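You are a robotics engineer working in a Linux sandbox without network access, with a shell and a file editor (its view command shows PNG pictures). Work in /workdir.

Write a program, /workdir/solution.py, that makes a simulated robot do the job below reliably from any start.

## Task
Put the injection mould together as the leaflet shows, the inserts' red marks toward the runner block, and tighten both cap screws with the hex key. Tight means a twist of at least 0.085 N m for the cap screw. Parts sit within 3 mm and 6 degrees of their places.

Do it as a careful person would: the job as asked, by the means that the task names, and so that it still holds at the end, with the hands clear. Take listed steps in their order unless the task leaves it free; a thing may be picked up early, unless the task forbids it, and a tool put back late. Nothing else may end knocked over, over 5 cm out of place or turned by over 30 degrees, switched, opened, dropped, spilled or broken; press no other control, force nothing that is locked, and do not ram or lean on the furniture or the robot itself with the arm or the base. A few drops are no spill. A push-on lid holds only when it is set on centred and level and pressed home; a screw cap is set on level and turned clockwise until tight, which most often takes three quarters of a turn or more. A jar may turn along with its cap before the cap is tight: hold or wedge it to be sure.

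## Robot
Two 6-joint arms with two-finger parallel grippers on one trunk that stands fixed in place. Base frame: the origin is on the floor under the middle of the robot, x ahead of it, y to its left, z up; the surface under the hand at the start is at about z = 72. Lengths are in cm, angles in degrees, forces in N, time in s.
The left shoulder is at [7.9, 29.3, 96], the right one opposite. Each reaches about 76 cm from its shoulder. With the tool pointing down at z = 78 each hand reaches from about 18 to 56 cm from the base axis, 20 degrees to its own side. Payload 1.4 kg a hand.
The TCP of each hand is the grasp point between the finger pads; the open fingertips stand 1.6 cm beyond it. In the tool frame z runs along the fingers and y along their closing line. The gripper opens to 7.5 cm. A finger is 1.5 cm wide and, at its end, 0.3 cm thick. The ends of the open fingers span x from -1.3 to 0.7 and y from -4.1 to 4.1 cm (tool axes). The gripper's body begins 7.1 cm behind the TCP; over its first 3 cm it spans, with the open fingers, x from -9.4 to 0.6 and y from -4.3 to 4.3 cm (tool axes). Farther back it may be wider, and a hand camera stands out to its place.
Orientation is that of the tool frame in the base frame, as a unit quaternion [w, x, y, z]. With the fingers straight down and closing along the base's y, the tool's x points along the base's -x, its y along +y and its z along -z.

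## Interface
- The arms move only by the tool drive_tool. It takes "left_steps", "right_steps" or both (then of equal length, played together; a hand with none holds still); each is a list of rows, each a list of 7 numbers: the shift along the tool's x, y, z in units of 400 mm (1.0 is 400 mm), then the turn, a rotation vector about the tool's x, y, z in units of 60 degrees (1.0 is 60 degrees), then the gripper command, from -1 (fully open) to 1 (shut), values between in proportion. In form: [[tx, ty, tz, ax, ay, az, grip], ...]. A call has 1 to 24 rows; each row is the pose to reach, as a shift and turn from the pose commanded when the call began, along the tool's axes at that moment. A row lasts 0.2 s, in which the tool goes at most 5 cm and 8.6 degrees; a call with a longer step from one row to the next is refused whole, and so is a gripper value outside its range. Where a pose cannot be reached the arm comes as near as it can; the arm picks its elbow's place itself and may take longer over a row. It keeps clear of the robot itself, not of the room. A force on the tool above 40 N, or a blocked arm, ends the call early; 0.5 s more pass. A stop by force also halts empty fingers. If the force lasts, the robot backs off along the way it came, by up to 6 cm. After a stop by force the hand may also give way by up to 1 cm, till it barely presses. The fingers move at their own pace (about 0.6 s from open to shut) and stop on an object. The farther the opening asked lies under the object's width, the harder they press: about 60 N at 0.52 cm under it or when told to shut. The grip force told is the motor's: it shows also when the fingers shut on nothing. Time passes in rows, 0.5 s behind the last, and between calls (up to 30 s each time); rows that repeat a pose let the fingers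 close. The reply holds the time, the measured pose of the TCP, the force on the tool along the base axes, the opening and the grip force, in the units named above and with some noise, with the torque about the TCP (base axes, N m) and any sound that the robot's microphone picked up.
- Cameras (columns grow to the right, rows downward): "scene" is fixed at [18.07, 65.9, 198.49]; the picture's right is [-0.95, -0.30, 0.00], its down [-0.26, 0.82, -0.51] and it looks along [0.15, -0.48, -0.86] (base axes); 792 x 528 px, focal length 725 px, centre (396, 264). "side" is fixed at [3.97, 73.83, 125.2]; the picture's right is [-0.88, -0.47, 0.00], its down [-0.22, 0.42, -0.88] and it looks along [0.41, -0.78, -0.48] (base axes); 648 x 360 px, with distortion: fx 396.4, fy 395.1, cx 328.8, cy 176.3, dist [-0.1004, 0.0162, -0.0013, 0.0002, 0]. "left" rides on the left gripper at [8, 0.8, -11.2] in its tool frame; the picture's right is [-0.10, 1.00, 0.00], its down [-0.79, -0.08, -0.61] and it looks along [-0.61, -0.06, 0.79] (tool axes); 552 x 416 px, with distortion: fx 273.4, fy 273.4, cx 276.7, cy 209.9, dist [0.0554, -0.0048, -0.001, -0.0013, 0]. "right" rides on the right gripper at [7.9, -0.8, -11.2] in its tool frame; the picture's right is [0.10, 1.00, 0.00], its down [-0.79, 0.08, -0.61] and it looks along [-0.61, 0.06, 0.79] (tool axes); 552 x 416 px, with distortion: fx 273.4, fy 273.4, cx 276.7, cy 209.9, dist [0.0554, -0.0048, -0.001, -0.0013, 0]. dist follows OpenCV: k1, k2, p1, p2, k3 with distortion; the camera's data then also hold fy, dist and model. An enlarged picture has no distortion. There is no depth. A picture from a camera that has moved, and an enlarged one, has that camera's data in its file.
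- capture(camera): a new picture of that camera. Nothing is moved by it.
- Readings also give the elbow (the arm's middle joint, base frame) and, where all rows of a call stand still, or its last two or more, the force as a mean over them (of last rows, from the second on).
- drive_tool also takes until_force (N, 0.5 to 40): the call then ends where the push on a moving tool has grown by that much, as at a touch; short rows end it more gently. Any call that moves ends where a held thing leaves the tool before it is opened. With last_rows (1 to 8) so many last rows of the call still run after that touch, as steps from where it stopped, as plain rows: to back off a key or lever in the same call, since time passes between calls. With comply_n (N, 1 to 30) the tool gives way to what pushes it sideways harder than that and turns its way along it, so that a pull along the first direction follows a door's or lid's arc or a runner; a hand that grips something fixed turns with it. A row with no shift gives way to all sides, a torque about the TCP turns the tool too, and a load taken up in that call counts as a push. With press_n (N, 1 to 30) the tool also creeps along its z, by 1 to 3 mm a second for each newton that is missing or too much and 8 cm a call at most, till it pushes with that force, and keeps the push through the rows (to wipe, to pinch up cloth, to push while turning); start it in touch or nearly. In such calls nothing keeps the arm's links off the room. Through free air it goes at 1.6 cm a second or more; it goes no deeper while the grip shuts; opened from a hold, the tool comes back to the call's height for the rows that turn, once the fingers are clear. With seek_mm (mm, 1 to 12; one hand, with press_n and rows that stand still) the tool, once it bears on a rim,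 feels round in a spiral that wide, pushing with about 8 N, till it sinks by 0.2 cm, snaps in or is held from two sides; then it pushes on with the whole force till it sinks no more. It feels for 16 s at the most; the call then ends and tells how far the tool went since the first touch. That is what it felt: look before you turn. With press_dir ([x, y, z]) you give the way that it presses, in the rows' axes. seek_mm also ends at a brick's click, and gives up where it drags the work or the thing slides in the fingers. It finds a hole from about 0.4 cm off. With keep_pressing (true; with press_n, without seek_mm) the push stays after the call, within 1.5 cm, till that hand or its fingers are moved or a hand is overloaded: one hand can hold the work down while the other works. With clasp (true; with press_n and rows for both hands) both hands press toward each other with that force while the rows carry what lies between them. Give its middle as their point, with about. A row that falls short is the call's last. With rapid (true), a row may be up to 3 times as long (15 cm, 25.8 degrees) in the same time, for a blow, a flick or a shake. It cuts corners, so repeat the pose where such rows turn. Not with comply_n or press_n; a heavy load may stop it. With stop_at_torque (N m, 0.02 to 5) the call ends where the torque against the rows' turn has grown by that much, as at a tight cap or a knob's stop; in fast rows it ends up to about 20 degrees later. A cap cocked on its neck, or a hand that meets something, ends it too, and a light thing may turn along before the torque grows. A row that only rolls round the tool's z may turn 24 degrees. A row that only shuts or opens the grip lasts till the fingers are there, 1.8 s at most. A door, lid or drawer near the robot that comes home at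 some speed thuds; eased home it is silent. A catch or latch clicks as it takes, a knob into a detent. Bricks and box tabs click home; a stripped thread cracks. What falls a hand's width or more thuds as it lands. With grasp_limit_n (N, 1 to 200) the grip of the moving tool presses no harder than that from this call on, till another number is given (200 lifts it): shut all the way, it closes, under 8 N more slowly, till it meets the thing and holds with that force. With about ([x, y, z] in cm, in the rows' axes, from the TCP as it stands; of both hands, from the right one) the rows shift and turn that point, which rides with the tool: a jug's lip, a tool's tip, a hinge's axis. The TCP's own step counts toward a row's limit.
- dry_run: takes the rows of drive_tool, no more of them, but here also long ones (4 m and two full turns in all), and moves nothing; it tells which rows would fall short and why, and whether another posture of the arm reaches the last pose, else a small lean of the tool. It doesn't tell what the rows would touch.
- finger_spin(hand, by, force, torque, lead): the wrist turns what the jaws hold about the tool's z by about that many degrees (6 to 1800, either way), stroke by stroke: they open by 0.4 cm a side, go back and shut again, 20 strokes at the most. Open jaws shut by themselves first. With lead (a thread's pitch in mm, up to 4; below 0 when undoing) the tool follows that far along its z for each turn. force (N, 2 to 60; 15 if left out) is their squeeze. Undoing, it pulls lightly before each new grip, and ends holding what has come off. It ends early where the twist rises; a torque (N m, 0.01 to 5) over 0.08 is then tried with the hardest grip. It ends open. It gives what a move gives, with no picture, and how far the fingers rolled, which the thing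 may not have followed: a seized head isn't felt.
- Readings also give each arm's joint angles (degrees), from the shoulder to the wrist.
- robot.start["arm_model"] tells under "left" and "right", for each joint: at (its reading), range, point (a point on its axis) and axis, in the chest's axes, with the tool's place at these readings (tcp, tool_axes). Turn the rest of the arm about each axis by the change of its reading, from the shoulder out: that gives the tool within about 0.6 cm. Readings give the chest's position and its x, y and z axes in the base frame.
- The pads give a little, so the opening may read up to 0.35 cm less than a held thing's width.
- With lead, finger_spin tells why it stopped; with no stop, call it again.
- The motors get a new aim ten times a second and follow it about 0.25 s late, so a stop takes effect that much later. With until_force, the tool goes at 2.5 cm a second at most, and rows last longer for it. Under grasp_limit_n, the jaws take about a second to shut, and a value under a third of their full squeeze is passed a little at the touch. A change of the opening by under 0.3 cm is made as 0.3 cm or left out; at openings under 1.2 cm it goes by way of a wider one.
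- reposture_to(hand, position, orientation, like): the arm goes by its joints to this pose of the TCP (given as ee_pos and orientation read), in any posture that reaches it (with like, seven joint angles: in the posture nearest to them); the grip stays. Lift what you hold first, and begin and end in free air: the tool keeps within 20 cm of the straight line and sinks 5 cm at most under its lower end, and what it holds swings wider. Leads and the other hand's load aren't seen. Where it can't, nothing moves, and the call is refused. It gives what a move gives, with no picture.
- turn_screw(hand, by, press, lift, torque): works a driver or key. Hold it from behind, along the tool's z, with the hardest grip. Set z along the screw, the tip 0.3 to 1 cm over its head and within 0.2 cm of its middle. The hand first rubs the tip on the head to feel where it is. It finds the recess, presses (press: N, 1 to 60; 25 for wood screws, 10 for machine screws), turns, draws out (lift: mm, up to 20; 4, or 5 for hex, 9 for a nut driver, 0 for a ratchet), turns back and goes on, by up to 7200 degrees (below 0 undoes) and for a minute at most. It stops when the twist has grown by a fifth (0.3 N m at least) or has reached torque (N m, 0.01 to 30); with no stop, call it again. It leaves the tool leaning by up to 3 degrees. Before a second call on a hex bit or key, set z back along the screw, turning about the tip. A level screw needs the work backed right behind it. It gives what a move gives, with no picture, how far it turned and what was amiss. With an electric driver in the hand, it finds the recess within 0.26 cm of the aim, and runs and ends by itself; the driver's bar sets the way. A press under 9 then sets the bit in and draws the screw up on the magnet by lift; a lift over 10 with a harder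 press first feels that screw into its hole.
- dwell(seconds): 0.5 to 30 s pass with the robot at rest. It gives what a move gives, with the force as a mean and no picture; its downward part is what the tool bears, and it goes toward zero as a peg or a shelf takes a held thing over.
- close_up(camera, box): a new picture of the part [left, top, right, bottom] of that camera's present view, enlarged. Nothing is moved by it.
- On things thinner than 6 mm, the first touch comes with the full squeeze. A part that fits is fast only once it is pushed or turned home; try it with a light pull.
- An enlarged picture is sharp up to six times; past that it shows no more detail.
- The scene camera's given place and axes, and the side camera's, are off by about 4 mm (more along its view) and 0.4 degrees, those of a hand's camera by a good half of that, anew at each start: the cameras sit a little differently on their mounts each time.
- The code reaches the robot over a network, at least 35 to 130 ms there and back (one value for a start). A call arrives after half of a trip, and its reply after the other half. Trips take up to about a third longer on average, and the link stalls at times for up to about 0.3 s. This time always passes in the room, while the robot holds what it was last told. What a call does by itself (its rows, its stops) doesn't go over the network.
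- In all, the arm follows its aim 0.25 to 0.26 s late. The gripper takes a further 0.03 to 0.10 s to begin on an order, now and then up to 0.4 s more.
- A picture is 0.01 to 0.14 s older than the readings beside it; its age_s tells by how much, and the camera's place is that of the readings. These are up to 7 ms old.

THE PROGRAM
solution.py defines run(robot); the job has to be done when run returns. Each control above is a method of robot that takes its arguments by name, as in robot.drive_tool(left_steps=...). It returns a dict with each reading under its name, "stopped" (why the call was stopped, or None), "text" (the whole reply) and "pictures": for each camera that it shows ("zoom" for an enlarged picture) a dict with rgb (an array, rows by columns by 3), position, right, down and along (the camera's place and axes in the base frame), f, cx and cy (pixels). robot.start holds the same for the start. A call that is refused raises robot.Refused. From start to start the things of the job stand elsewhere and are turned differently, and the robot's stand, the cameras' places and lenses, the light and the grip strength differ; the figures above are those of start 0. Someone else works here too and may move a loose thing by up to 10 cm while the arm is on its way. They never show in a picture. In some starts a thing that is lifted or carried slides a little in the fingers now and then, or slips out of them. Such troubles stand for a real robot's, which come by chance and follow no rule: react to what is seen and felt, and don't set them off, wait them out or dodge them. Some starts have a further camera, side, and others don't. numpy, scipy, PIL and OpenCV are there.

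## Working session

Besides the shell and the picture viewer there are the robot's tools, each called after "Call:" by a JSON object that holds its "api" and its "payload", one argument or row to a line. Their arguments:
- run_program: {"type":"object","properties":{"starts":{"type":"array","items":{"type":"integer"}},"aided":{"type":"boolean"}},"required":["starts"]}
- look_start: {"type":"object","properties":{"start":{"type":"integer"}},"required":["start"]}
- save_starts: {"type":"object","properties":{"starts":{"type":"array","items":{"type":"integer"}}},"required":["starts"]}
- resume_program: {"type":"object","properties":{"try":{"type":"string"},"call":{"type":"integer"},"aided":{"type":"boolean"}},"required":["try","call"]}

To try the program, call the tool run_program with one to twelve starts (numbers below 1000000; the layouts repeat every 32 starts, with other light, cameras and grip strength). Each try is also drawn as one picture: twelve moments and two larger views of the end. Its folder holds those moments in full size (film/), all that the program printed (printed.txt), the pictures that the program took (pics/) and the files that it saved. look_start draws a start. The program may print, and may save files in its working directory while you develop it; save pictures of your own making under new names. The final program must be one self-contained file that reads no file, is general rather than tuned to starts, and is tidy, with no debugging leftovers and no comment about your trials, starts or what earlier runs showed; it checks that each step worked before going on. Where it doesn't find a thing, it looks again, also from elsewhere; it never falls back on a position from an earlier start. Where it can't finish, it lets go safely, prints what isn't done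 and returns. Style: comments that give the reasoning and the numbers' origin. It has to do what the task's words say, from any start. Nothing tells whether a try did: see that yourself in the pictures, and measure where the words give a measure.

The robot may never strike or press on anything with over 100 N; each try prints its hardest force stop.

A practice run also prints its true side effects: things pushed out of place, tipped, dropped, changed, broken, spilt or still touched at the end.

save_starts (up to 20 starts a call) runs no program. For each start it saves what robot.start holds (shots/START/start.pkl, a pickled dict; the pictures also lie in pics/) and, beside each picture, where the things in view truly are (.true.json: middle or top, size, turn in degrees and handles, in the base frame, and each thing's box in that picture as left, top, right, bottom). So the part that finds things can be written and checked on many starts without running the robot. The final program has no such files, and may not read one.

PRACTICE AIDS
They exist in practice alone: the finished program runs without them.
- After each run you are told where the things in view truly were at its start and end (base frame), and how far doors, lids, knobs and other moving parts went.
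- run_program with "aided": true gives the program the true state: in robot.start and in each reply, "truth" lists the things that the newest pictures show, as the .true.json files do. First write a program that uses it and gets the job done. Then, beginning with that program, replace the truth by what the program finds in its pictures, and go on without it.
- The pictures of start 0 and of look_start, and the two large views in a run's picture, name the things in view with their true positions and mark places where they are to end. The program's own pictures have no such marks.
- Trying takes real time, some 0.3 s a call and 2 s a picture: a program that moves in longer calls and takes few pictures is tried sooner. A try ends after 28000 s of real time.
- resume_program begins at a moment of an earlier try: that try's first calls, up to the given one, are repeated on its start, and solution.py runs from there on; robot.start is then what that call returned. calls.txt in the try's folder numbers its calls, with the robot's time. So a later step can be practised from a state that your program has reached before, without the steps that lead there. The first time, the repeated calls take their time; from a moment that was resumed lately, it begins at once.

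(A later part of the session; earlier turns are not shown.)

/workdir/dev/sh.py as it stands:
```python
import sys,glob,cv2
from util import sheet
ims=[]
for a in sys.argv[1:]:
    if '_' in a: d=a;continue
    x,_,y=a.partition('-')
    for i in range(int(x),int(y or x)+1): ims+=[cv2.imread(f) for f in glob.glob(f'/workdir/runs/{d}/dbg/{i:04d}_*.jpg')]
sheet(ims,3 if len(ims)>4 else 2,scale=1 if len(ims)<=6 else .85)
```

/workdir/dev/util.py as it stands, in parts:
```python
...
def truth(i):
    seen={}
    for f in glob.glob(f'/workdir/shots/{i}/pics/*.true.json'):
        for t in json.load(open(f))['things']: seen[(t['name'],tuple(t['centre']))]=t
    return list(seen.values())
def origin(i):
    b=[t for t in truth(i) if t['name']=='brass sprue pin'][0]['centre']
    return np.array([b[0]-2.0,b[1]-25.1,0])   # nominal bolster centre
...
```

```bash
cd /workdir && for s in 1 3 7 15 21 23 26 27; do echo $s $(stat -c %y runs/039_start$s/cp_0.pkl | cut -c12-19) $(stat -c %y runs/039_start$s/log.txt | cut -c12-19) $(wc -l < runs/039_start$s/calls.txt) $(grep -c "capture\|close_up" runs/039_start$s/calls.txt) $(stat -c %y $(ls runs/039_start$s/dbg/* | head -1) | cut -c12-19); done; df -h /workdir | tail -1; du -sh runs; grep -E "FLATS|KEY" runs/039_start23/log.txt | cut -c1-150 | tail -42
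```

```text
1 02:41:41 03:22:15 1955 1101 02:39:09
3 02:46:58 02:50:41 426 282 02:39:54
7 02:46:39 02:47:34 280 188 02:39:57
15 02:46:05 03:26:09 1563 872 02:39:10
21 02:44:20 03:20:27 2083 1225 02:39:22
23 02:45:40 03:29:18 1921 864 02:40:05
26 02:50:02 04:10:24 4500 2771 02:39:20
27 02:44:58 03:17:34 1522 683 02:40:00
/dev/vda        252G  7.7G   74G  10% /
6.1G	runs
FLATS [-0.02 -6.98  2.47] 4.396317200636175 [([39.5, -11.5, 77.0], -176.0)]
FLATS [-0.06  7.06  2.47] 23.210030761331026 [([39.5, -11.5, 77.0], -27.0)]
FLATS [-0.02 -6.98  2.41] -26.4499975817029 [([39.5, -11.5, 77.0], -27.0)]
FLATS [-0.06  7.06  2.41] -5.053952704831317 [([39.5, -11.5, 77.0], -171.0)]
FLATS [-0.02 -6.98  2.35] 9.79376247948752 [([39.5, -11.5, 77.0], -171.0)]
FLATS [-0.06  7.06  2.35] 25.91049184103341 [([39.5, -11.5, 76.9], 161.0)]
FLATS [-0.02 -6.98  2.31] -17.630743104772424 [([39.5, -11.5, 76.9], 161.0)]
FLATS [-0.06  7.06  2.31] -3.1124869791308156 [([39.5, -11.5, 76.9], 161.0)]
FLATS [-0.06  7.06  2.3 ] -1.7326372349705104 [([39.5, -11.5, 76.9], 161.0)]
KEY 148.7 [-0.03  7.49  5.55] open 0.46 w 0.014 [ 1.64 -0.88  0.07] [([39.5, -11.5, 76.9], 161.0), ([39.5, 2.5, 76.9], 178.0)]
KEY 144.8 [0.1  7.81 5.64] open 0.44 w -0.023 [ 0.91 -2.47  0.32] [([39.5, -11.5, 76.9], 161.0), ([39.5, 2.5, 76.9], 171.0)]
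KEY 139.7 [0.12 7.81 5.65] open 0.44 w -0.002 [ 0.14 -1.15 -0.39] [([39.5, -11.5, 76.9], 161.0), ([39.5, 2.5, 76.9], 170.0)]
KEY 134.9 [0.21 7.79 5.64] open 0.44 w -0.021 [ 0.61 -1.73 -0.34] [([39.5, -11.5, 76.9], 161.0), ([39.5, 2.5, 76.9], 165.0)]
KEY 129.9 [0.27 7.81 5.64] open 0.44 w -0.006 [ 0.64 -1.54 -0.51] [([39.5, -11.5, 76.9], 161.0), ([39.5, 2.5, 76.9], 160.0)]
KEY 125.0 [0.34 7.87 5.65] open 0.44 w -0.013 [ 0.74 -1.36 -0.65] [([39.5, -11.5, 76.9], 161.0), ([39.5, 2.5, 76.9], 155.0)]
KEY 119.8 [0.41 7.83 5.65] open 0.44 w -0.016 [ 0.39 -0.95 -0.72] [([39.5, -11.5, 76.9], 161.0), ([39.5, 2.5, 76.9], 149.0)]
FLATS [-0.06  7.06  2.3 ] 27.943317765151445 [([39.5, -11.5, 76.9], 161.0)]
KEY 178.2 [-0.13  7.07  5.6 ] open 0.48 w 0.009 [-0.03 -1.23  0.36] [([39.5, -11.5, 76.9], 161.0)]
KEY 173.8 [-0.14  7.18  5.68] open 0.48 w 0.010 [-0.96 -0.99 -0.75] [([39.5, -11.5, 76.9], 161.0)]
KEY 168.9 [-0.11  7.19  5.68] open 0.48 w 0.009 [-1.1  -0.86 -0.68] [([39.5, -11.5, 76.9], 161.0)]
KEY 164.0 [-0.1  7.2  5.7] open 0.48 w 0.010 [-0.74 -0.95 -0.71] [([39.5, -11.5, 76.9], 161.0)]
KEY 159.1 [-0.1   7.19  5.69] open 0.48 w 0.008 [-0.52 -1.14 -0.7 ] [([39.5, -11.5, 76.9], 161.0)]
KEY 154.3 [-0.09  7.22  5.69] open 0.48 w 0.010 [-0.83 -1.09 -0.96] [([39.5, -11.5, 76.9], 161.0)]
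KEY 149.4 [-0.09  7.21  5.68] open 0.48 w 0.011 [-0.28 -1.31 -0.87] [([39.5, -11.5, 76.9], 161.0)]
KEY 144.7 [-0.06  7.25  5.67] open 0.48 w 0.016 [-0.15 -1.93 -0.86] [([39.5, -11.5, 76.9], 161.0)]
KEY 139.9 [-0.03  7.3   5.67] open 0.48 w 0.020 [ 0.14 -2.19 -1.  ] [([39.5, -11.5, 76.9], 161.0)]
KEY 134.9 [-0.01  7.37  5.66] open 0.48 w 0.025 [ 0.69 -1.84 -1.08] [([39.5, -11.5, 76.9], 161.0)]
KEY 130.0 [0.07 7.45 5.67] open 0.48 w 0.039 [ 1.54 -1.85 -1.18] [([39.5, -11.5, 76.9], 161.0)]
KEY 124.7 [0.11 7.45 5.63] open 0.48 w 0.042 [ 0.54 -1.44 -1.15] [([39.5, -11.5, 76.9], 161.0)]
FLATS [-0.06  7.06  2.3 ] -6.870961026593014 [([39.5, -11.5, 76.9], 161.0)]
FLATS [-0.02 -6.98  2.3 ] -18.54917405761751 [([39.5, -11.5, 76.9], 161.0)]
KEY 132.1 [ 0.06 -6.77  5.61] open 0.46 w 0.009 [ 1.65 -0.78 -0.13] [([39.5, -11.5, 76.9], 161.0), ([39.5, 2.5, 76.9], 111.0)]
KEY 128.0 [ 0.17 -6.63  5.64] open 0.46 w 0.008 [ 0.65 -1.93 -0.21] [([39.5, -11.5, 76.9], 161.0), ([39.5, 2.5, 76.9], 111.0)]
KEY 123.4 [ 0.21 -6.6   5.68] open 0.46 w 0.010 [ 0.49 -1.9  -0.65] [([39.5, -11.5, 76.9], 158.0), ([39.5, 2.5, 76.9], 111.0)]
KEY 118.6 [ 0.32 -6.53  5.66] open 0.48 w 0.019 [ 1.45 -1.88 -0.81] [([39.5, -11.5, 76.9], 155.0), ([39.5, 2.5, 76.9], 111.0)]
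KEY 113.6 [ 0.34 -6.53  5.67] open 0.48 w 0.019 [ 0.65 -1.67 -0.9 ] [([39.5, -11.5, 76.9], 150.0), ([39.5, 2.5, 76.9], 111.0)]
KEY 108.6 [ 0.35 -6.53  5.65] open 0.48 w 0.021 [ 0.37 -1.43 -1.06] [([39.5, -11.5, 76.9], 145.0), ([39.5, 2.5, 76.9], 111.0)]
KEY 103.4 [ 0.42 -6.54  5.65] open 0.48 w 0.025 [ 0.35 -0.83 -1.18] [([39.5, -11.5, 76.9], 141.0), ([39.5, 2.5, 76.9], 111.0)]
KEY 98.6 [ 0.43 -6.58  5.67] open 0.48 w 0.030 [ 0.55 -0.82 -1.51] [([39.5, -11.4, 76.9], 138.0), ([39.5, 2.6, 76.9], 111.0)]
KEY 93.4 [ 0.45 -6.6   5.7 ] open 0.48 w 0.040 [ 1.   -0.62 -1.43] [([39.5, -11.4, 76.9], 138.0), ([39.5, 2.6, 76.9], 111.0)]
KEY 88.2 [ 0.5  -6.63  5.69] open 0.48 w 0.045 [ 0.96 -0.34 -1.41] [([39.5, -11.4, 76.9], 138.0), ([39.5, 2.6, 76.9], 111.0)]
FLATS [-0.02 -6.98  2.3 ] 18.337810674718387 [([39.5, -11.4, 76.9], 138.0)]
```

```bash
cd /workdir && ls dev; ls runs/039_start26/pics | sed -n '1,6p'; grep -n -B3 "didn't stay\|isn't held\|pillar isn't where" runs/039_start{15,21,26}/log.txt | grep "track" | cut -c1-130
```

```text
__pycache__
c1.py
c2.py
c3.py
c4.py
ed.py
exp.py
fitw.py
fk0.py
h1.py
h2.py
k1.py
k2.py
k3.py
k4.py
k5.py
kin.py
lag.py
lag2.py
lag3.py
lib.py
m1.py
m2.py
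m3.py
m4.py
m5.py
par.py
rec.py
sh.py
t_plan.py
util.py
why.py
000_left.json
000_left.png
000_right.json
000_right.png
000_scene.json
000_scene.png
runs/039_start15/log.txt-2656-  track #1656 guide pillar True 0.59/242 [-0.04 -0.05  0.01  0.04  0.58  0.01]
runs/039_start21/log.txt-2177-  track #1398 guide pillar False 0.32/163 [0. 0. 0. 0. 0. 0.]
runs/039_start21/log.txt-2178-  track #1399 guide pillar False 0.30/165 [0. 0. 0. 0. 0. 0.]
runs/039_start21/log.txt-2191-  track #1404 guide pillar True 0.59/245 [ 0.07 -0.    0.01 -0.02  0.13 -0.  ]
runs/039_start21/log.txt-4262-  track #2953 guide pillar False 0.39/149 [0. 0. 0. 0. 0. 0.]
runs/039_start21/log.txt-4263-  track #2954 guide pillar False 0.48/137 [0. 0. 0. 0. 0. 0.]
runs/039_start26/log.txt-2165-  track #1377 guide pillar True 0.60/242 [ 0.08 -0.    0.01  0.01 -0.   -0.  ]
runs/039_start26/log.txt-3271-  track #2232 guide pillar True 0.59/245 [ 0.05 -0.02  0.   -0.07 -0.19  0.  ]
runs/039_start26/log.txt-4118-  track #2876 guide pillar True 0.63/216 [ 0.03  0.03  0.   -0.26  0.17  0.  ]
runs/039_start26/log.txt-5065-  track #3569 guide pillar True 0.58/245 [-0.13 -0.02 -0.01  0.03  0.29 -0.01]
runs/039_start26/log.txt-7146-  track #5116 guide pillar False 0.00/187 [0. 0. 0. 0. 0. 0.]
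runs/039_start26/log.txt-8171-  track #5887 guide pillar False 0.23/210 [0. 0. 0. 0. 0. 0.]
```

```bash
cd /workdir && cat dev/util.py | head -40; ls runs/039_start26/pics | wc -l; ls runs/039_start26/pics | tail -4; ./p dev/sh.py 039_start21 1397-1399 1404 2953 039_start26 1377
```

```text
import json,glob,pickle,numpy as np,cv2
def start(i): return pickle.load(open(f'/workdir/shots/{i}/start.pkl','rb'))
def truth(i):
    seen={}
    for f in glob.glob(f'/workdir/shots/{i}/pics/*.true.json'):
        for t in json.load(open(f))['things']: seen[(t['name'],tuple(t['centre']))]=t
    return list(seen.values())
def origin(i):
    b=[t for t in truth(i) if t['name']=='brass sprue pin'][0]['centre']
    return np.array([b[0]-2.0,b[1]-25.1,0])   # nominal bolster centre
def Kof(p): return np.array([[p['f'],0,p['cx']],[0,p.get('fy',p['f']),p['cy']],[0,0,1.]])
def Rof(p): return np.array([p['right'],p['down'],p['along']],float)
def ray(p,uv):
    n=cv2.undistortPoints(np.float64(uv).reshape(-1,1,2),Kof(p),np.array(p.get('dist',[0.]*5),float)).reshape(-1,2)
    d=np.c_[n,np.ones(len(n))]@Rof(p); return d/np.linalg.norm(d,axis=1)[:,None]
def proj(p,X):
    c=(np.atleast_2d(X)-np.array(p['position']))@Rof(p).T
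    return cv2.projectPoints(c,np.zeros(3),np.zeros(3),Kof(p),np.array(p.get('dist',[0.]*5),float))[0].reshape(-1,2)
def tri(rays):
    A=np.zeros((3,3));b=np.zeros(3)
    for o,d in rays:
        M=np.eye(3)-np.outer(d,d);A+=M;b+=M@o
    x=np.linalg.solve(A,b)
    return x,[round(float(np.linalg.norm(np.cross(x-o,d))),2) for o,d in rays]
def loadpic(path):
    p=json.load(open(path.replace('.png','.json'))); p['rgb']=cv2.imread(path)[:,:,::-1]; return p
def sheet(ims,cols,out='/tmp/a.png',scale=1):
    h=max(i.shape[0] for i in ims);w=max(i.shape[1] for i in ims)
    rows=-(-len(ims)//cols);S=np.zeros((rows*h,cols*w,3),np.uint8)
    for k,i in enumerate(ims): S[k//cols*h:k//cols*h+i.shape[0],k%cols*w:k%cols*w+i.shape[1]]=i
    if scale!=1: S=cv2.resize(S,None,fx=scale,fy=scale,interpolation=cv2.INTER_AREA)
    cv2.imwrite(out,S)
COL=[(200,0,0),(0,0,220),(0,150,0),(0,140,255),(160,0,160),(120,120,0),(0,0,0),(128,128,128)]
def plot(series,title='',w=520,h=330,dots=True):
    im=np.full((h,w,3),255,np.uint8)
    X=np.concatenate([np.asarray(s[0],float) for s in series]);Y=np.concatenate([np.asarray(s[1],float) for s in series])
    x0,x1,y0,y1=X.min(),X.max()+1e-9,Y.min(),Y.max()+1e-9
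    f=lambda x,y:(int(45+(x-x0)/(x1-x0)*(w-55)),int(h-22-(y-y0)/(y1-y0)*(h-42)))
    def ticks(a,b):
        s=10**np.floor(np.log10((b-a)/3));s*=[m for m in(1,2,5,10) if (b-a)/(s*m)<8][0];return np.arange(np.ceil(a/s)*s,b,s)
5550
996_zoom.json
996_zoom.png
999_left.json
999_left.png
```

View /tmp/a.png

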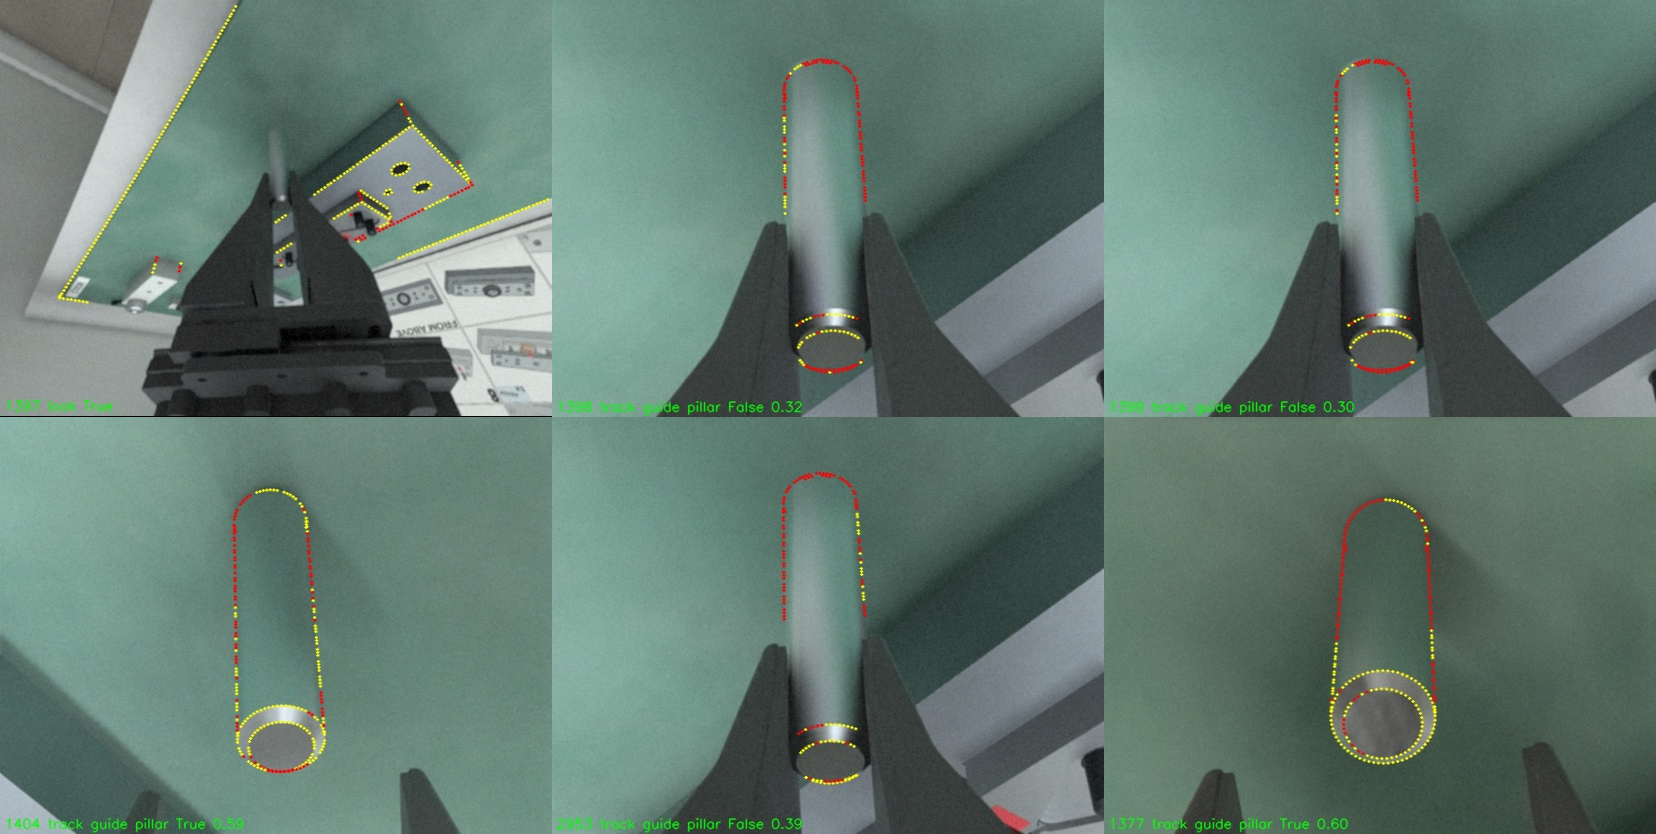

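```bash
cd /workdir && awk '/=== STEP 14/{f=1} /=== STEP 15/{f=0} f' runs/039_start23/log.txt | grep -v "certainty" | grep -E "PLAN|PRINT|track|STOP|^> (take|recover|search|seat|fit_in)" | awk '/track/{c++; last=$0; if(c<3) print; next} {if(c>2) print "   ...", c, last; c=0; print}' | cut -c1-200 | head -70
```

```text
PLAN cap screw [  3.06 -16.77   0.4 ] [('right', 11, 5, (2.8, 2.8), array([-11.92,  -4.4 ,   0.24]), ''), ('right', 1, 37, (2.8, 2.2), array([ 0. , -7. ,  3.3]), '')]
PLAN cap screw [  0.11 -16.4    0.4 ] [('right', 1, 37, (2.8, 2.2), array([ 0. , -7. ,  3.3]), '')]
> take cap screw
  track #855 cap screw False 0.00/135 [0. 0. 0. 0. 0. 0.]
PRINT the cap screw isn't where it was
> recover cap screw
> search
  track #858 cap screw True 0.65/85 [-0.06 -0.07  0.07 -1.64  0.21 -0.13]
  track #859 cap screw True 0.63/87 [-0.01  0.   -0.01  0.02  0.22  0.  ]
   ... 37   track #898 cap screw False 0.20/55 [0. 0. 0. 0. 0. 0.]
PLAN cap screw [  3.06 -16.77   0.4 ] [('right', 11, 5, (2.8, 2.8), array([-11.92,  -4.4 ,   0.24]), ''), ('right', 1, 37, (2.8, 2.2), array([ 0. , -7. ,  3.3]), '')]
PLAN cap screw [ -2.36 -23.93   0.4 ] [('right', 2, 30, (1.7, 2.8), array([ 0. , -7. ,  3.3]), '')]
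> take cap screw
  track #900 cap screw True 0.90/153 [-0.11  0.   -0.09 -0.01  0.3  -0.  ]
  track #901 cap screw True 0.89/98 [-0.04 -0.02 -0.01 -0.1   0.11 -0.01]
   ... 4   track #903 cap screw False 0.71/14 [0. 0. 0. 0. 0. 0.]
PRINT the cap screw isn't where it was
> recover cap screw
  track #905 cap screw True 0.90/146 [-0.02  0.04 -0.2   0.48  0.41  0.04]
  track #906 cap screw True 0.90/145 [-0.03  0.   -0.02  0.05  0.61  0.  ]
   ... 7   track #911 cap screw False 0.10/154 [0. 0. 0. 0. 0. 0.]
> search
  track #913 cap screw True 0.89/145 [-0.01  0.   -0.01 -0.01  0.01  0.  ]
  track #914 cap screw True 0.86/140 [ 0.    0.    0.01 -0.08  0.08  0.  ]
   ... 12   track #924 cap screw False 0.06/143 [0. 0. 0. 0. 0. 0.]
PLAN cap screw [  3.06 -16.77   0.4 ] [('right', 11, 5, (2.8, 2.8), array([-11.92,  -4.4 ,   0.24]), ''), ('right', 1, 37, (2.8, 2.2), array([ 0. , -7. ,  3.3]), '')]
PLAN cap screw [ -2.27 -23.95   0.4 ] [('right', 1, 37, (1.7, 2.2), array([ 0. , -7. ,  3.3]), '')]
> take cap screw
  track #926 cap screw True 0.90/107 [-0.05  0.    0.02 -0.21  0.04 -0.02]
  track #927 cap screw False 0.90/107 [0. 0. 0. 0. 0. 0.]
PRINT the cap screw isn't where it was
> recover cap screw
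  track #929 cap screw True 0.88/136 [-0.1   0.08 -0.03  0.35  0.02  0.03]
  track #930 cap screw True 0.90/135 [-0.02  0.   -0.02  0.04  0.49  0.  ]
   ... 7   track #935 cap screw False 0.28/75 [0. 0. 0. 0. 0. 0.]
> search
  track #937 cap screw True 0.89/135 [-0.   -0.   -0.04  0.04  0.38 -0.  ]
  track #938 cap screw True 0.77/153 [ 0.02  0.01 -0.05 -0.04 -0.01  0.  ]
   ... 12   track #948 cap screw False 0.09/155 [0. 0. 0. 0. 0. 0.]
PLAN cap screw [  3.06 -16.77   0.4 ] [('right', 11, 5, (2.8, 2.8), array([-11.92,  -4.4 ,   0.24]), ''), ('right', 1, 37, (2.8, 2.2), array([ 0. , -7. ,  3.3]), '')]
PLAN cap screw [ -2.32 -24.     0.4 ] [('right', 0, 47, (1.7, 2.2), array([ 0. , -7. ,  3.3]), '')]
> take cap screw
  track #950 cap screw False 0.09/155 [0. 0. 0. 0. 0. 0.]
PRINT the cap screw isn't where it was
> recover cap screw
  track #952 cap screw True 0.89/129 [-0.1   0.01 -0.03  0.34 -0.02  0.03]
  track #953 cap screw True 0.88/127 [-0.02  0.   -0.02  0.08  0.41  0.01]
   ... 6   track #957 cap screw False 0.17/143 [0. 0. 0. 0. 0. 0.]
> search
  track #959 cap screw True 0.88/129 [-0.01  0.   -0.03  0.07  0.17 -0.  ]
  track #960 cap screw True 0.82/153 [ 0.03  0.01 -0.05 -0.06 -0.07  0.  ]
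   ... 12   track #970 cap screw False 0.11/156 [0. 0. 0. 0. 0. 0.]
PLAN cap screw [  3.06 -16.77   0.4 ] [('right', 11, 5, (2.8, 2.8), array([-11.92,  -4.4 ,   0.24]), ''), ('right', 1, 37, (2.8, 2.2), array([ 0. , -7. ,  3.3]), '')]
PLAN cap screw [ -2.31 -23.99   0.4 ] [('right', 3, 13, (1.7, 2.8), array([-7.08, 19.6 ,  0.24]), ''), ('right', 0, 45, (2.8, 2.2), array([ 0. , -7. ,  3.3]), '')]
> take cap screw
  track #972 cap screw True 0.82/157 [-0.08 -0.12 -0.09  1.29 -0.7  -0.1 ]
  track #973 cap screw True 0.86/160 [ 0.07 -0.1  -0.03  0.38  0.06 -0.03]
   ... 12   track #986 cap screw True 0.89/160 [ 0.02  0.06  0.07  0.06  0.17 -0.01]
PLAN cap screw [-11.3   -6.32   0.38] [('right', 1, 37, (2.8, 2.2), array([ 0. , -7. ,  3.3]), '')]
PLAN cap screw [ -2.31 -23.99   0.4 ] [('right', 1, 37, (1.7, 2.2), array([ 0. , -7. ,  3.3]), '')]
> take cap screw
  track #988 cap screw True 0.91/137 [-0.02  0.   -0.2   0.03  0.04  0.  ]
  track #989 cap screw True 0.93/115 [ 0.01  0.05 -0.1   0.02 -0.13  0.  ]
   ... 5   track #992 cap screw True 0.81/27 [ 0.06  0.06 -0.04  1.   -0.15  0.16]
    STOP drive_tool stopped in row 6 (right hand): the held thing left the tool; the commanded pose is now the measured one
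PRINT the cap screw has slipped out of the fingers
> recover cap screw
  track #994 cap screw False 0.27/130 [0. 0. 0. 0. 0. 0.]
  track #995 cap screw True 0.51/139 [-0.14  0.18 -0.05  2.42  0.19  0.19]
   ... 12   track #1005 cap screw False 0.19/148 [0. 0. 0. 0. 0. 0.]
```

```bash
cd /workdir && ./p dev/sh.py 039_start23 854-855 900 902-903 926-927 950 992; grep "PART cap\|PART loc" runs/039_start23/log.txt; ./p - <<'E'
import sys;sys.path.insert(0,'dev')
from util import *
O=origin(23)
for t in truth(23):
    if t['name'] in('cap screw','hex key','locating ring'): print(t['name'],np.array(t['centre'])-O-[0,0,72.8],t['yaw'],t['tilt'])
E
```

```text
PART cap screw [  3.06 -16.77   0.4 ] [ 2.96 -0.37  0.  ] 85 85 0
PART cap screw [  0.11 -16.4    0.4 ] [ 0.01 -0.    0.  ] 85 85 0
PART locating ring [-14.09 -33.66   0.57] [0.01 0.04 0.07] 0 0 0
locating ring [-14.1 -33.7   0.5] 176.0 0
cap screw [  0.1 -16.4   0.4] 50.0 85
```

View /tmp/a.png

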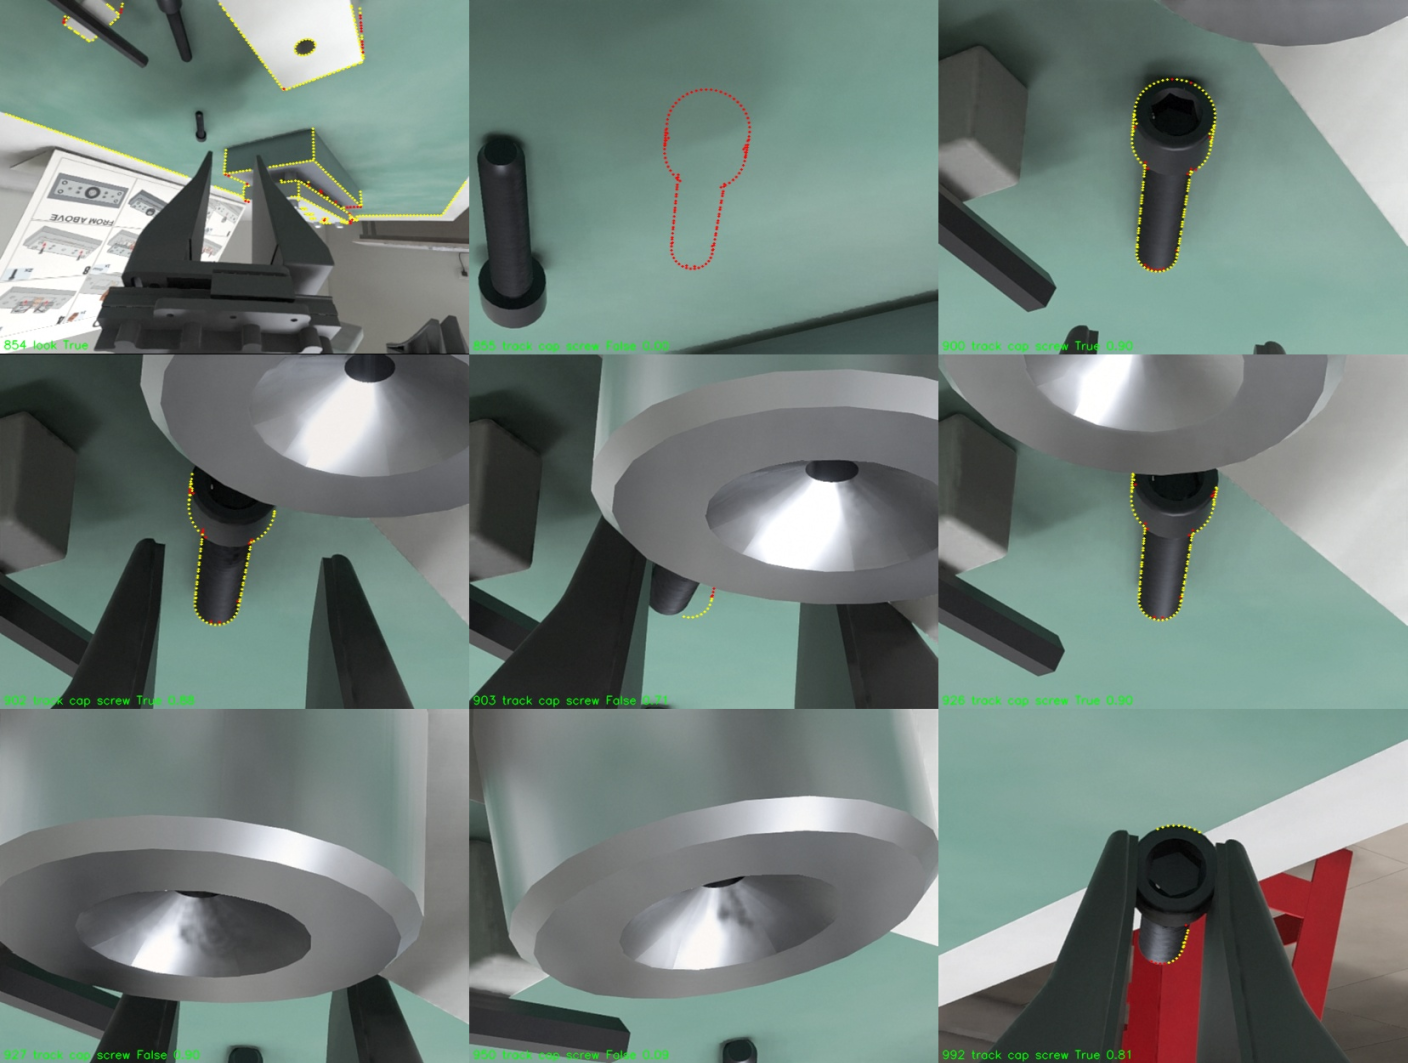

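```bash
cd /workdir && grep -n -B4 -A12 "screw isn't in its place" runs/039_start23/log.txt | grep -E "track|PRINT|^[0-9]*-[<>]" | cut -c1-150 | head -30; grep -n -B7 -A3 "didn't close on the loc" runs/039_start23/log.txt | cut -c1-170;  grep -n "PLAN loc" runs/039_start23/log.txt | cut -c1-250
```

```text
1990-  track #1045 cap screw True 0.93/68 [ 0.03 -0.01 -0.3   0.13  0.62 -0.  ]
1991:PRINT the cap screw isn't in its place
1992-> recover cap screw
1993-> seen_in_mould cap screw
1997-  track #1047 cap screw True 0.89/62 [ 0.05  0.01  0.12 -0.58  1.58 -0.  ]
1998-  track #1048 cap screw True 0.89/62 [ 0.04  0.02 -0.25 -2.36  1.07 -0.  ]
1999-  track #1049 cap screw True 0.89/65 [ 0.05  0.04 -0.64 -3.79  0.34  0.01]
2000-  track #1050 cap screw False 0.34/73 [0. 0. 0. 0. 0. 0.]
2003-> take cap screw
2070-  track #1073 cap screw True 0.86/70 [ 0.02 -0.    0.25  0.08  0.19  0.  ]
2071:PRINT the cap screw isn't in its place
2072-> recover cap screw
2073-> seen_in_mould cap screw
2077-  track #1075 cap screw True 0.83/54 [ 0.02  0.02  0.1  -0.8   0.71 -0.  ]
2078-  track #1076 cap screw True 0.79/57 [ 0.01  0.03 -0.41 -1.3  -0.36 -0.  ]
2079-  track #1077 cap screw True 0.79/58 [-0.    0.04 -0.9  -1.92 -1.63  0.  ]
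2080-  track #1078 cap screw False 0.14/72 [0. 0. 0. 0. 0. 0.]
2542-  track #1211 locating ring True 0.80/259 [ 0.01  0.03  0.    0.23 -0.66  0.02]
2543-    follow 2 [ 0.16  0.29 -1.36  0.44 -0.17 -0.1 ] err [-0.27  0.09 -0.15 -0.04  0.06  0.01] tip [ 0.07 -0.13 -0.01]
2544-  track #1212 locating ring True 0.80/259 [-0.02  0.01 -0.    0.33 -0.63 -0.01]
2545-    jerk [0.78 0.   0.  ] -> [-0.1   0.01 -0.01  0.59 -0.   -0.  ]
2546-  track #1213 locating ring True 0.81/260 [ 0.04 -0.04 -0.    0.3  -0.65 -0.05]
2547-    follow 1 [ 0.27 -0.23  0.62 -0.88  0.02  0.04] err [-0.15  0.22  0.08  0.09 -0.09 -0.04] tip [-0.19 -0.   -0.08]
2548-  track #1214 locating ring True 0.80/260 [ 0.04  0.03 -0.01  0.26 -0.73  0.  ]
2549:PRINT the fingers didn't close on the locating ring
2550-> recover locating ring
2551-    follow 5 [ 0.07 -7.27 -1.45  8.73  0.   -0.07] err [ 0.03 -0.03 -0.35 -0.12 -0.   -0.03] tip [ 0.3  -0.12  0.07]
2552-  look #1215 right t=2161.4 ok=True 280/289 [ 0.07  0.05 -0.01  0.13  0.14 -0.24]
2520:PLAN locating ring [-14.09 -33.66   0.57] [('right', 0, 0, (6.6, 6.6), array([0. , 0. , 5.4]), '')]
2714:PLAN locating ring [-14.04 -33.78   0.57] [('right', 1, 15, (6.6, 6.6), array([0. , 0. , 5.4]), '')]
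```

```bash
cd /workdir && for s in 1 21; do grep -n -B14 "doesn't get to its place" runs/039_start$s/log.txt | cut -c1-170 | grep -v "^--" | head -48; done; grep -n "PLAN" runs/039_start21/log.txt | sed -n '5,14p' | cut -c1-220
```

```text
1060-    follow 2 [-0.12 -0.14  2.27 -1.6   0.03  0.22] err [ 0.05  0.13 -0.13 -0.05 -0.02 -0.02] tip [ 0.06  0.01 -0.05]
1061-  track #539 guide pillar True 0.89/180 [-0.09 -0.06 -0.01 -0.13 -0.24 -0.  ]
1062-    follow 1 [-0.1  -0.7   1.18 -0.69  0.    0.07] err [ 0.06  0.67  0.61  0.4   0.02 -0.08] tip [-0.57  0.38 -0.88]
1063-  track #540 guide pillar True 0.84/181 [-0.02 -0.01  0.05 -0.04  0.07  0.  ]
1064-    follow 3 [-0.13  1.44 -5.7   2.89  0.1   0.12] err [ 0.09 -0.76  0.74 -0.35  0.09  0.08] tip [0.06 0.08 0.35]
1065-  track #541 guide pillar True 0.93/182 [-0.1  -0.02 -0.01 -0.02 -0.07  0.  ]
1066-    follow 2 [-0.14 -0.35  2.42 -1.85 -0.06 -0.04] err [ 0.11  0.53  0.46 -0.   -0.05  0.04] tip [-0.3   0.26 -0.68]
1067-  track #542 guide pillar True 0.82/182 [ 0.15 -0.04  0.12 -0.05  0.02 -0.  ]
1068-    follow 3 [-0.15  0.69 -3.97  2.39  0.03  0.  ] err [ 0.13 -0.05 -0.08  0.19  0.07  0.  ] tip [0.04 0.14 0.08]
1069-  track #543 guide pillar True 0.93/182 [-0.23  0.01 -0.05 -0.03  0.02  0.  ]
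1070-    follow 1 [-0.16 -0.97  2.87 -1.96 -0.03  0.03] err [ 0.18  0.8  -0.17  0.45 -0.06 -0.03] tip [-0.24  0.3  -0.64]
1071-  track #544 guide pillar True 0.90/183 [ 0.11  0.01  0.09 -0.02  0.06  0.  ]
1072-    follow 2 [-0.2   0.03 -2.18  1.11  0.07  0.04] err [ 0.14 -0.26  0.28 -0.09  0.04 -0.04] tip [0.05 0.14 0.11]
1073-  track #545 guide pillar True 0.91/183 [-0.13 -0.02 -0.01 -0.   -0.03  0.  ]
1074:PRINT the left hand doesn't get to its place
1649-    follow 1 [-0.03  0.7  -0.36 -0.2  -0.06 -0.01] err [-0.   -0.27 -0.35 -0.22  0.05  0.01] tip [0.38 0.03 0.49]
1650-  track #1185 cavity insert True 0.91/428 [-0.03 -0.12 -0.02 -0.5   0.01 -0.03]
1651-    follow 2 [-0.01 -0.26  1.52 -0.5  -0.08 -0.02] err [ 0.01  0.04  0.46 -0.71 -0.01  0.02] tip [ 0.01  0.01 -0.19]
1652-  track #1186 cavity insert True 0.90/393 [-0.04 -0.05  0.03 -0.49  0.11 -0.04]
1653-    follow 1 [ 0.01 -0.11 -1.12  1.46 -0.1  -0.03] err [-0.04  0.1   0.16 -0.12  0.12  0.13] tip [-0.08 -0.02 -0.18]
1654-  track #1187 cavity insert True 0.91/416 [-0.03 -0.05  0.02 -0.55  0.11  0.05]
1655-    follow 1 [ 0.02  0.2  -1.04  0.64 -0.1  -0.05] err [-0.   -0.29  0.83 -0.26  0.08 -0.04] tip [-0.25  0.01 -0.14]
1656-  track #1188 cavity insert True 0.91/417 [ 0.01  0.06 -0.03 -0.5   0.1  -0.07]
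1657-    jerk [-0.52 -0.   -0.  ] -> [ 0.09  0.02 -0.11 -1.21 -0.   -0.  ]
1658-  track #1189 cavity insert True 0.91/432 [ 0.09 -0.03  0.01 -0.51  0.11  0.09]
1659-    follow 1 [ 0.02  0.69 -1.65  2.03 -0.11 -0.04] err [-0.04 -0.61  0.37 -0.3   0.1   0.04] tip [ 0.13 -0.01  0.43]
1660-  track #1190 cavity insert True 0.91/441 [-0.04  0.01 -0.06 -0.48  0.1  -0.01]
1661-    jerk [ 0.72 -0.   -0.  ] -> [-0.    0.01 -0.09  0.31  0.1   0.  ]
1662-  track #1191 cavity insert True 0.92/440 [ 0.03 -0.1  -0.   -0.5   0.02  0.04]
1663:PRINT the left hand doesn't get to its place
1928-    jerk [-0.45  0.28  0.  ] -> [-0.04  0.08 -1.92 -0.02  0.19  0.  ]
1929-  track #1297 core pin True 0.83/152 [-0.07  0.06  0.    0.08  0.15 -0.05]
1930-    follow 2 [ 0.18 -0.03  1.79 -0.52 -0.14 -0.17] err [-0.11 -0.03 -0.66  0.13 -0.23  0.17] tip [0.3  0.15 0.33]
1931-  track #1298 core pin True 0.88/167 [ 0.06 -0.05  0.03 -0.03  0.15 -0.11]
1932-    follow 2 [ 0.25 -0.75  2.73 -1.53  0.24 -0.42] err [-0.19  0.49 -0.19  0.09  0.24  0.33] tip [ 0.03 -0.14 -0.36]
1933-  track #1299 core pin True 0.89/171 [ 0.01 -0.02  0.04 -0.04  0.3  -0.03]
1934-    follow 2 [ 0.26 -0.22 -1.01  0.82 -0.39 -0.43] err [-0.15  0.15 -1.55  0.41 -0.11  0.22] tip [0.44 0.38 0.56]
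1935-  track #1300 core pin True 0.79/165 [-0.03  0.02  0.02 -0.03  0.17 -0.02]
1936-    follow 3 [ 0.11 -1.16  4.54 -2.37  0.23 -0.21] err [-0.17  0.06  0.25 -0.33  0.25  0.21] tip [ 0.06 -0.05 -0.18]
1937-  track #1301 core pin True 0.89/171 [-0.08 -0.03  0.03  0.    0.29 -0.02]
1938-    follow 1 [ 0.11  0.55 -2.03  1.53 -0.37 -0.18] err [-0.16 -0.47  0.13 -0.13 -0.22  0.18] tip [0.26 0.01 0.36]
1939-  track #1302 core pin True 0.89/166 [-0.06  0.05  0.01  0.1   0.15 -0.04]
1940-    follow 2 [ 0.15  0.6   0.11 -0.14  0.35 -0.2 ] err [-0.11  0.6   0.08 -0.28  0.07  0.2 ] tip [-0.   -0.15 -0.55]
1941-  track #1303 core pin True 0.84/173 [-0.   -0.04  0.05  0.02  0.33 -0.05]
1942:PRINT the right hand doesn't get to its place
1556:PLAN cavity insert [-12.18  48.98   0.4 ] [('left', 36, 0, (np.float64(6.0), np.float64(6.0)), array([-11.,   6.,   0.]), ''), ('right', 60, 0, (np.float64(6.000000000000001), np.float64(6.000000000000001)), array([
1557:PLAN cavity insert [16.08 40.    1.21] [('left', 82, 30, (np.float64(6.000000000000001), np.float64(6.000000000000001)), array([-11.,  -1.,   0.]), ''), ('right', 12, 0, (np.float64(6.0), np.float64(6.0)), array([ 0
1582:PLAN cavity insert [-11.49   6.37   1.27] [('right', 60, 0, (np.float64(6.000000000000001), np.float64(6.000000000000001)), array([ 0. , -3.6,  1.6]), '')]
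1583:PLAN cavity insert [16.08 40.    1.21] [('left', 82, 30, (np.float64(6.000000000000001), np.float64(6.000000000000001)), array([-11.,  -3.,   0.]), ''), ('right', 12, 0, (np.float64(6.0), np.float64(6.0)), array([ 0
1625:PLAN cavity insert [16.08 40.    1.21] [('left', 82, 30, (np.float64(6.000000000000001), np.float64(6.000000000000001)), array([-11.,  -1.,   0.]), ''), ('right', 12, 0, (np.float64(6.0), np.float64(6.0)), array([0.
1706:PLAN cavity insert [16.03 40.01  1.21] [('left', 82, 30, (np.float64(6.000000000000001), np.float64(6.000000000000001)), array([-11.,  -1.,   0.]), ''), ('right', 12, 0, (np.float64(6.0), np.float64(6.0)), array([0.
1738:PLAN cavity insert [-11.15  -0.67   1.19] [('right', 12, 0, (np.float64(6.0), np.float64(6.0)), array([0. , 3.6, 1.6]), '')]
1804:PLAN core pin [ 2.19 47.44  0.4 ] [('left', 0, 0, (2.6, 2.6), array([-11.,   6.,   0.]), ''), ('right', 0, 0, (2.6, 2.6), array([ 0.85, -4.3 ,  2.6 ]), '')]
1805:PLAN core pin [13.45 20.81  1.2 ] [('left', 4, 30, (2.6, 2.6), array([-11.,  -1.,   0.]), ''), ('right', 0, 0, (2.6, 2.6), array([ 0.85, -4.3 ,  2.6 ]), '')]
1806:PLAN core pin [-2.51 24.3   1.2 ] [('left', 0, 0, (2.6, 2.6), array([-11.,   6.,   0.]), ''), ('right', 0, 0, (2.6, 2.6), array([ 0.85, -4.3 ,  2.6 ]), '')]
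```

```bash
cd /workdir && ./p dev/sh.py 039_start23 1209 1214-1216; sed -n '2521,2542p;2552,2560p' runs/039_start23/log.txt | cut -c1-170
```

```text
> take locating ring
    follow 24 [-58.37 -32.84  70.28 -35.82  -2.26  -4.39] err [-0.12  0.76  0.35 -0.35 -0.04  0.59] tip [-0.37  0.05 -0.37]
  look #1201 right t=2139.4 ok=True 267/270 [-0.12 -0.08 -0.15 -0.34 -0.03  0.37]
  track #1202 locating ring True 0.79/263 [-0.01 -0.04  0.02  0.19 -0.54 -0.09]
    follow 4 [ 0.42  3.19  1.56 -5.98 -0.19 -0.6 ] err [-0.21  0.52  0.06 -0.01 -0.2  -0.1 ] tip [-0.26 -0.03 -0.2 ]
  track #1203 locating ring True 0.80/261 [ 0.04 -0.01  0.01  0.29 -0.71 -0.06]
    jerk [-0.64  0.35  0.  ] -> [-0.22  0.01 -0.01 -0.32  0.48  0.  ]
  track #1204 locating ring True 0.81/260 [ 0.05 -0.07 -0.01  0.32 -0.74 -0.11]
    jerk [-0.39 -0.    0.  ] -> [ 0.09 -0.   -0.02 -0.21 -0.01  0.  ]
  track #1205 locating ring True 0.79/260 [-0.02  0.04 -0.    0.31 -0.71 -0.01]
    follow 2 [ 0.1   2.38  0.48 -3.07 -0.19  0.17] err [-0.07  0.42  0.24  0.27 -0.09  0.22] tip [-0.45  0.12 -0.16]
  track #1206 locating ring True 0.80/257 [-0.02  0.01 -0.02  0.33 -0.61 -0.04]
    follow 2 [ 0.16 -0.17 -1.02  0.35  0.12 -0.35] err [-0.19  0.15 -0.59  0.15 -0.05 -0.04] tip [ 0.29 -0.22  0.05]
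  track #1207 locating ring True 0.78/259 [ 0.02  0.02 -0.01  0.35 -0.62 -0.03]
    follow 2 [ 0.27 -0.47  1.49 -0.74  0.07 -0.06] err [-0.26  0.34  0.22 -0.04 -0.06  0.05] tip [-0.3   0.   -0.16]
  track #1208 locating ring True 0.80/260 [ 0.02 -0.01  0.    0.35 -0.72 -0.04]
    follow 1 [ 0.3  -0.33 -0.68  0.4   0.04 -0.13] err [-0.2   0.34 -0.6   0.11 -0.04  0.03] tip [ 0.24 -0.2  -0.02]
  track #1209 locating ring True 0.79/258 [-0.03  0.07 -0.02  0.34 -0.63  0.01]
    jerk [1.04 0.18 0.  ] -> [-0.1  -0.01 -0.02  0.59  0.2   0.1 ]
  track #1210 locating ring True 0.81/260 [ 0.02 -0.06  0.    0.29 -0.6  -0.06]
    follow 1 [ 0.33 -0.52  1.19 -0.97 -0.2  -0.2 ] err [-0.13  0.06  0.55 -0.03  0.1   0.1 ] tip [-0.42  0.15 -0.11]
  track #1211 locating ring True 0.80/259 [ 0.01  0.03  0.    0.23 -0.66  0.02]
  look #1215 right t=2161.4 ok=True 280/289 [ 0.07  0.05 -0.01  0.13  0.14 -0.24]
  track #1216 locating ring True 0.78/255 [-0.12  0.    0.42 -0.49  8.63 -0.47]
  track #1217 locating ring True 0.79/258 [-0.01  0.    0.02  0.1   0.2   0.  ]
    certainty locating ring 0.79 match 0.79 [-14.09 -33.73   0.59]
> search
> second_look locating ring
    follow 18 [  1.89 -23.03  -1.05  25.5   11.95 106.6 ] err [-0.29 -0.26 -0.22  0.32 -0.04  0.49] tip [ 0.02 -0.14  0.18]
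  look #1218 right t=2168.6 ok=True 239/249 [ 0.   -0.16  0.11  0.22  0.07  0.16]
  track #1219 locating ring True 0.82/250 [-0.05  0.02  0.08  0.03 -0.03  0.  ]
```

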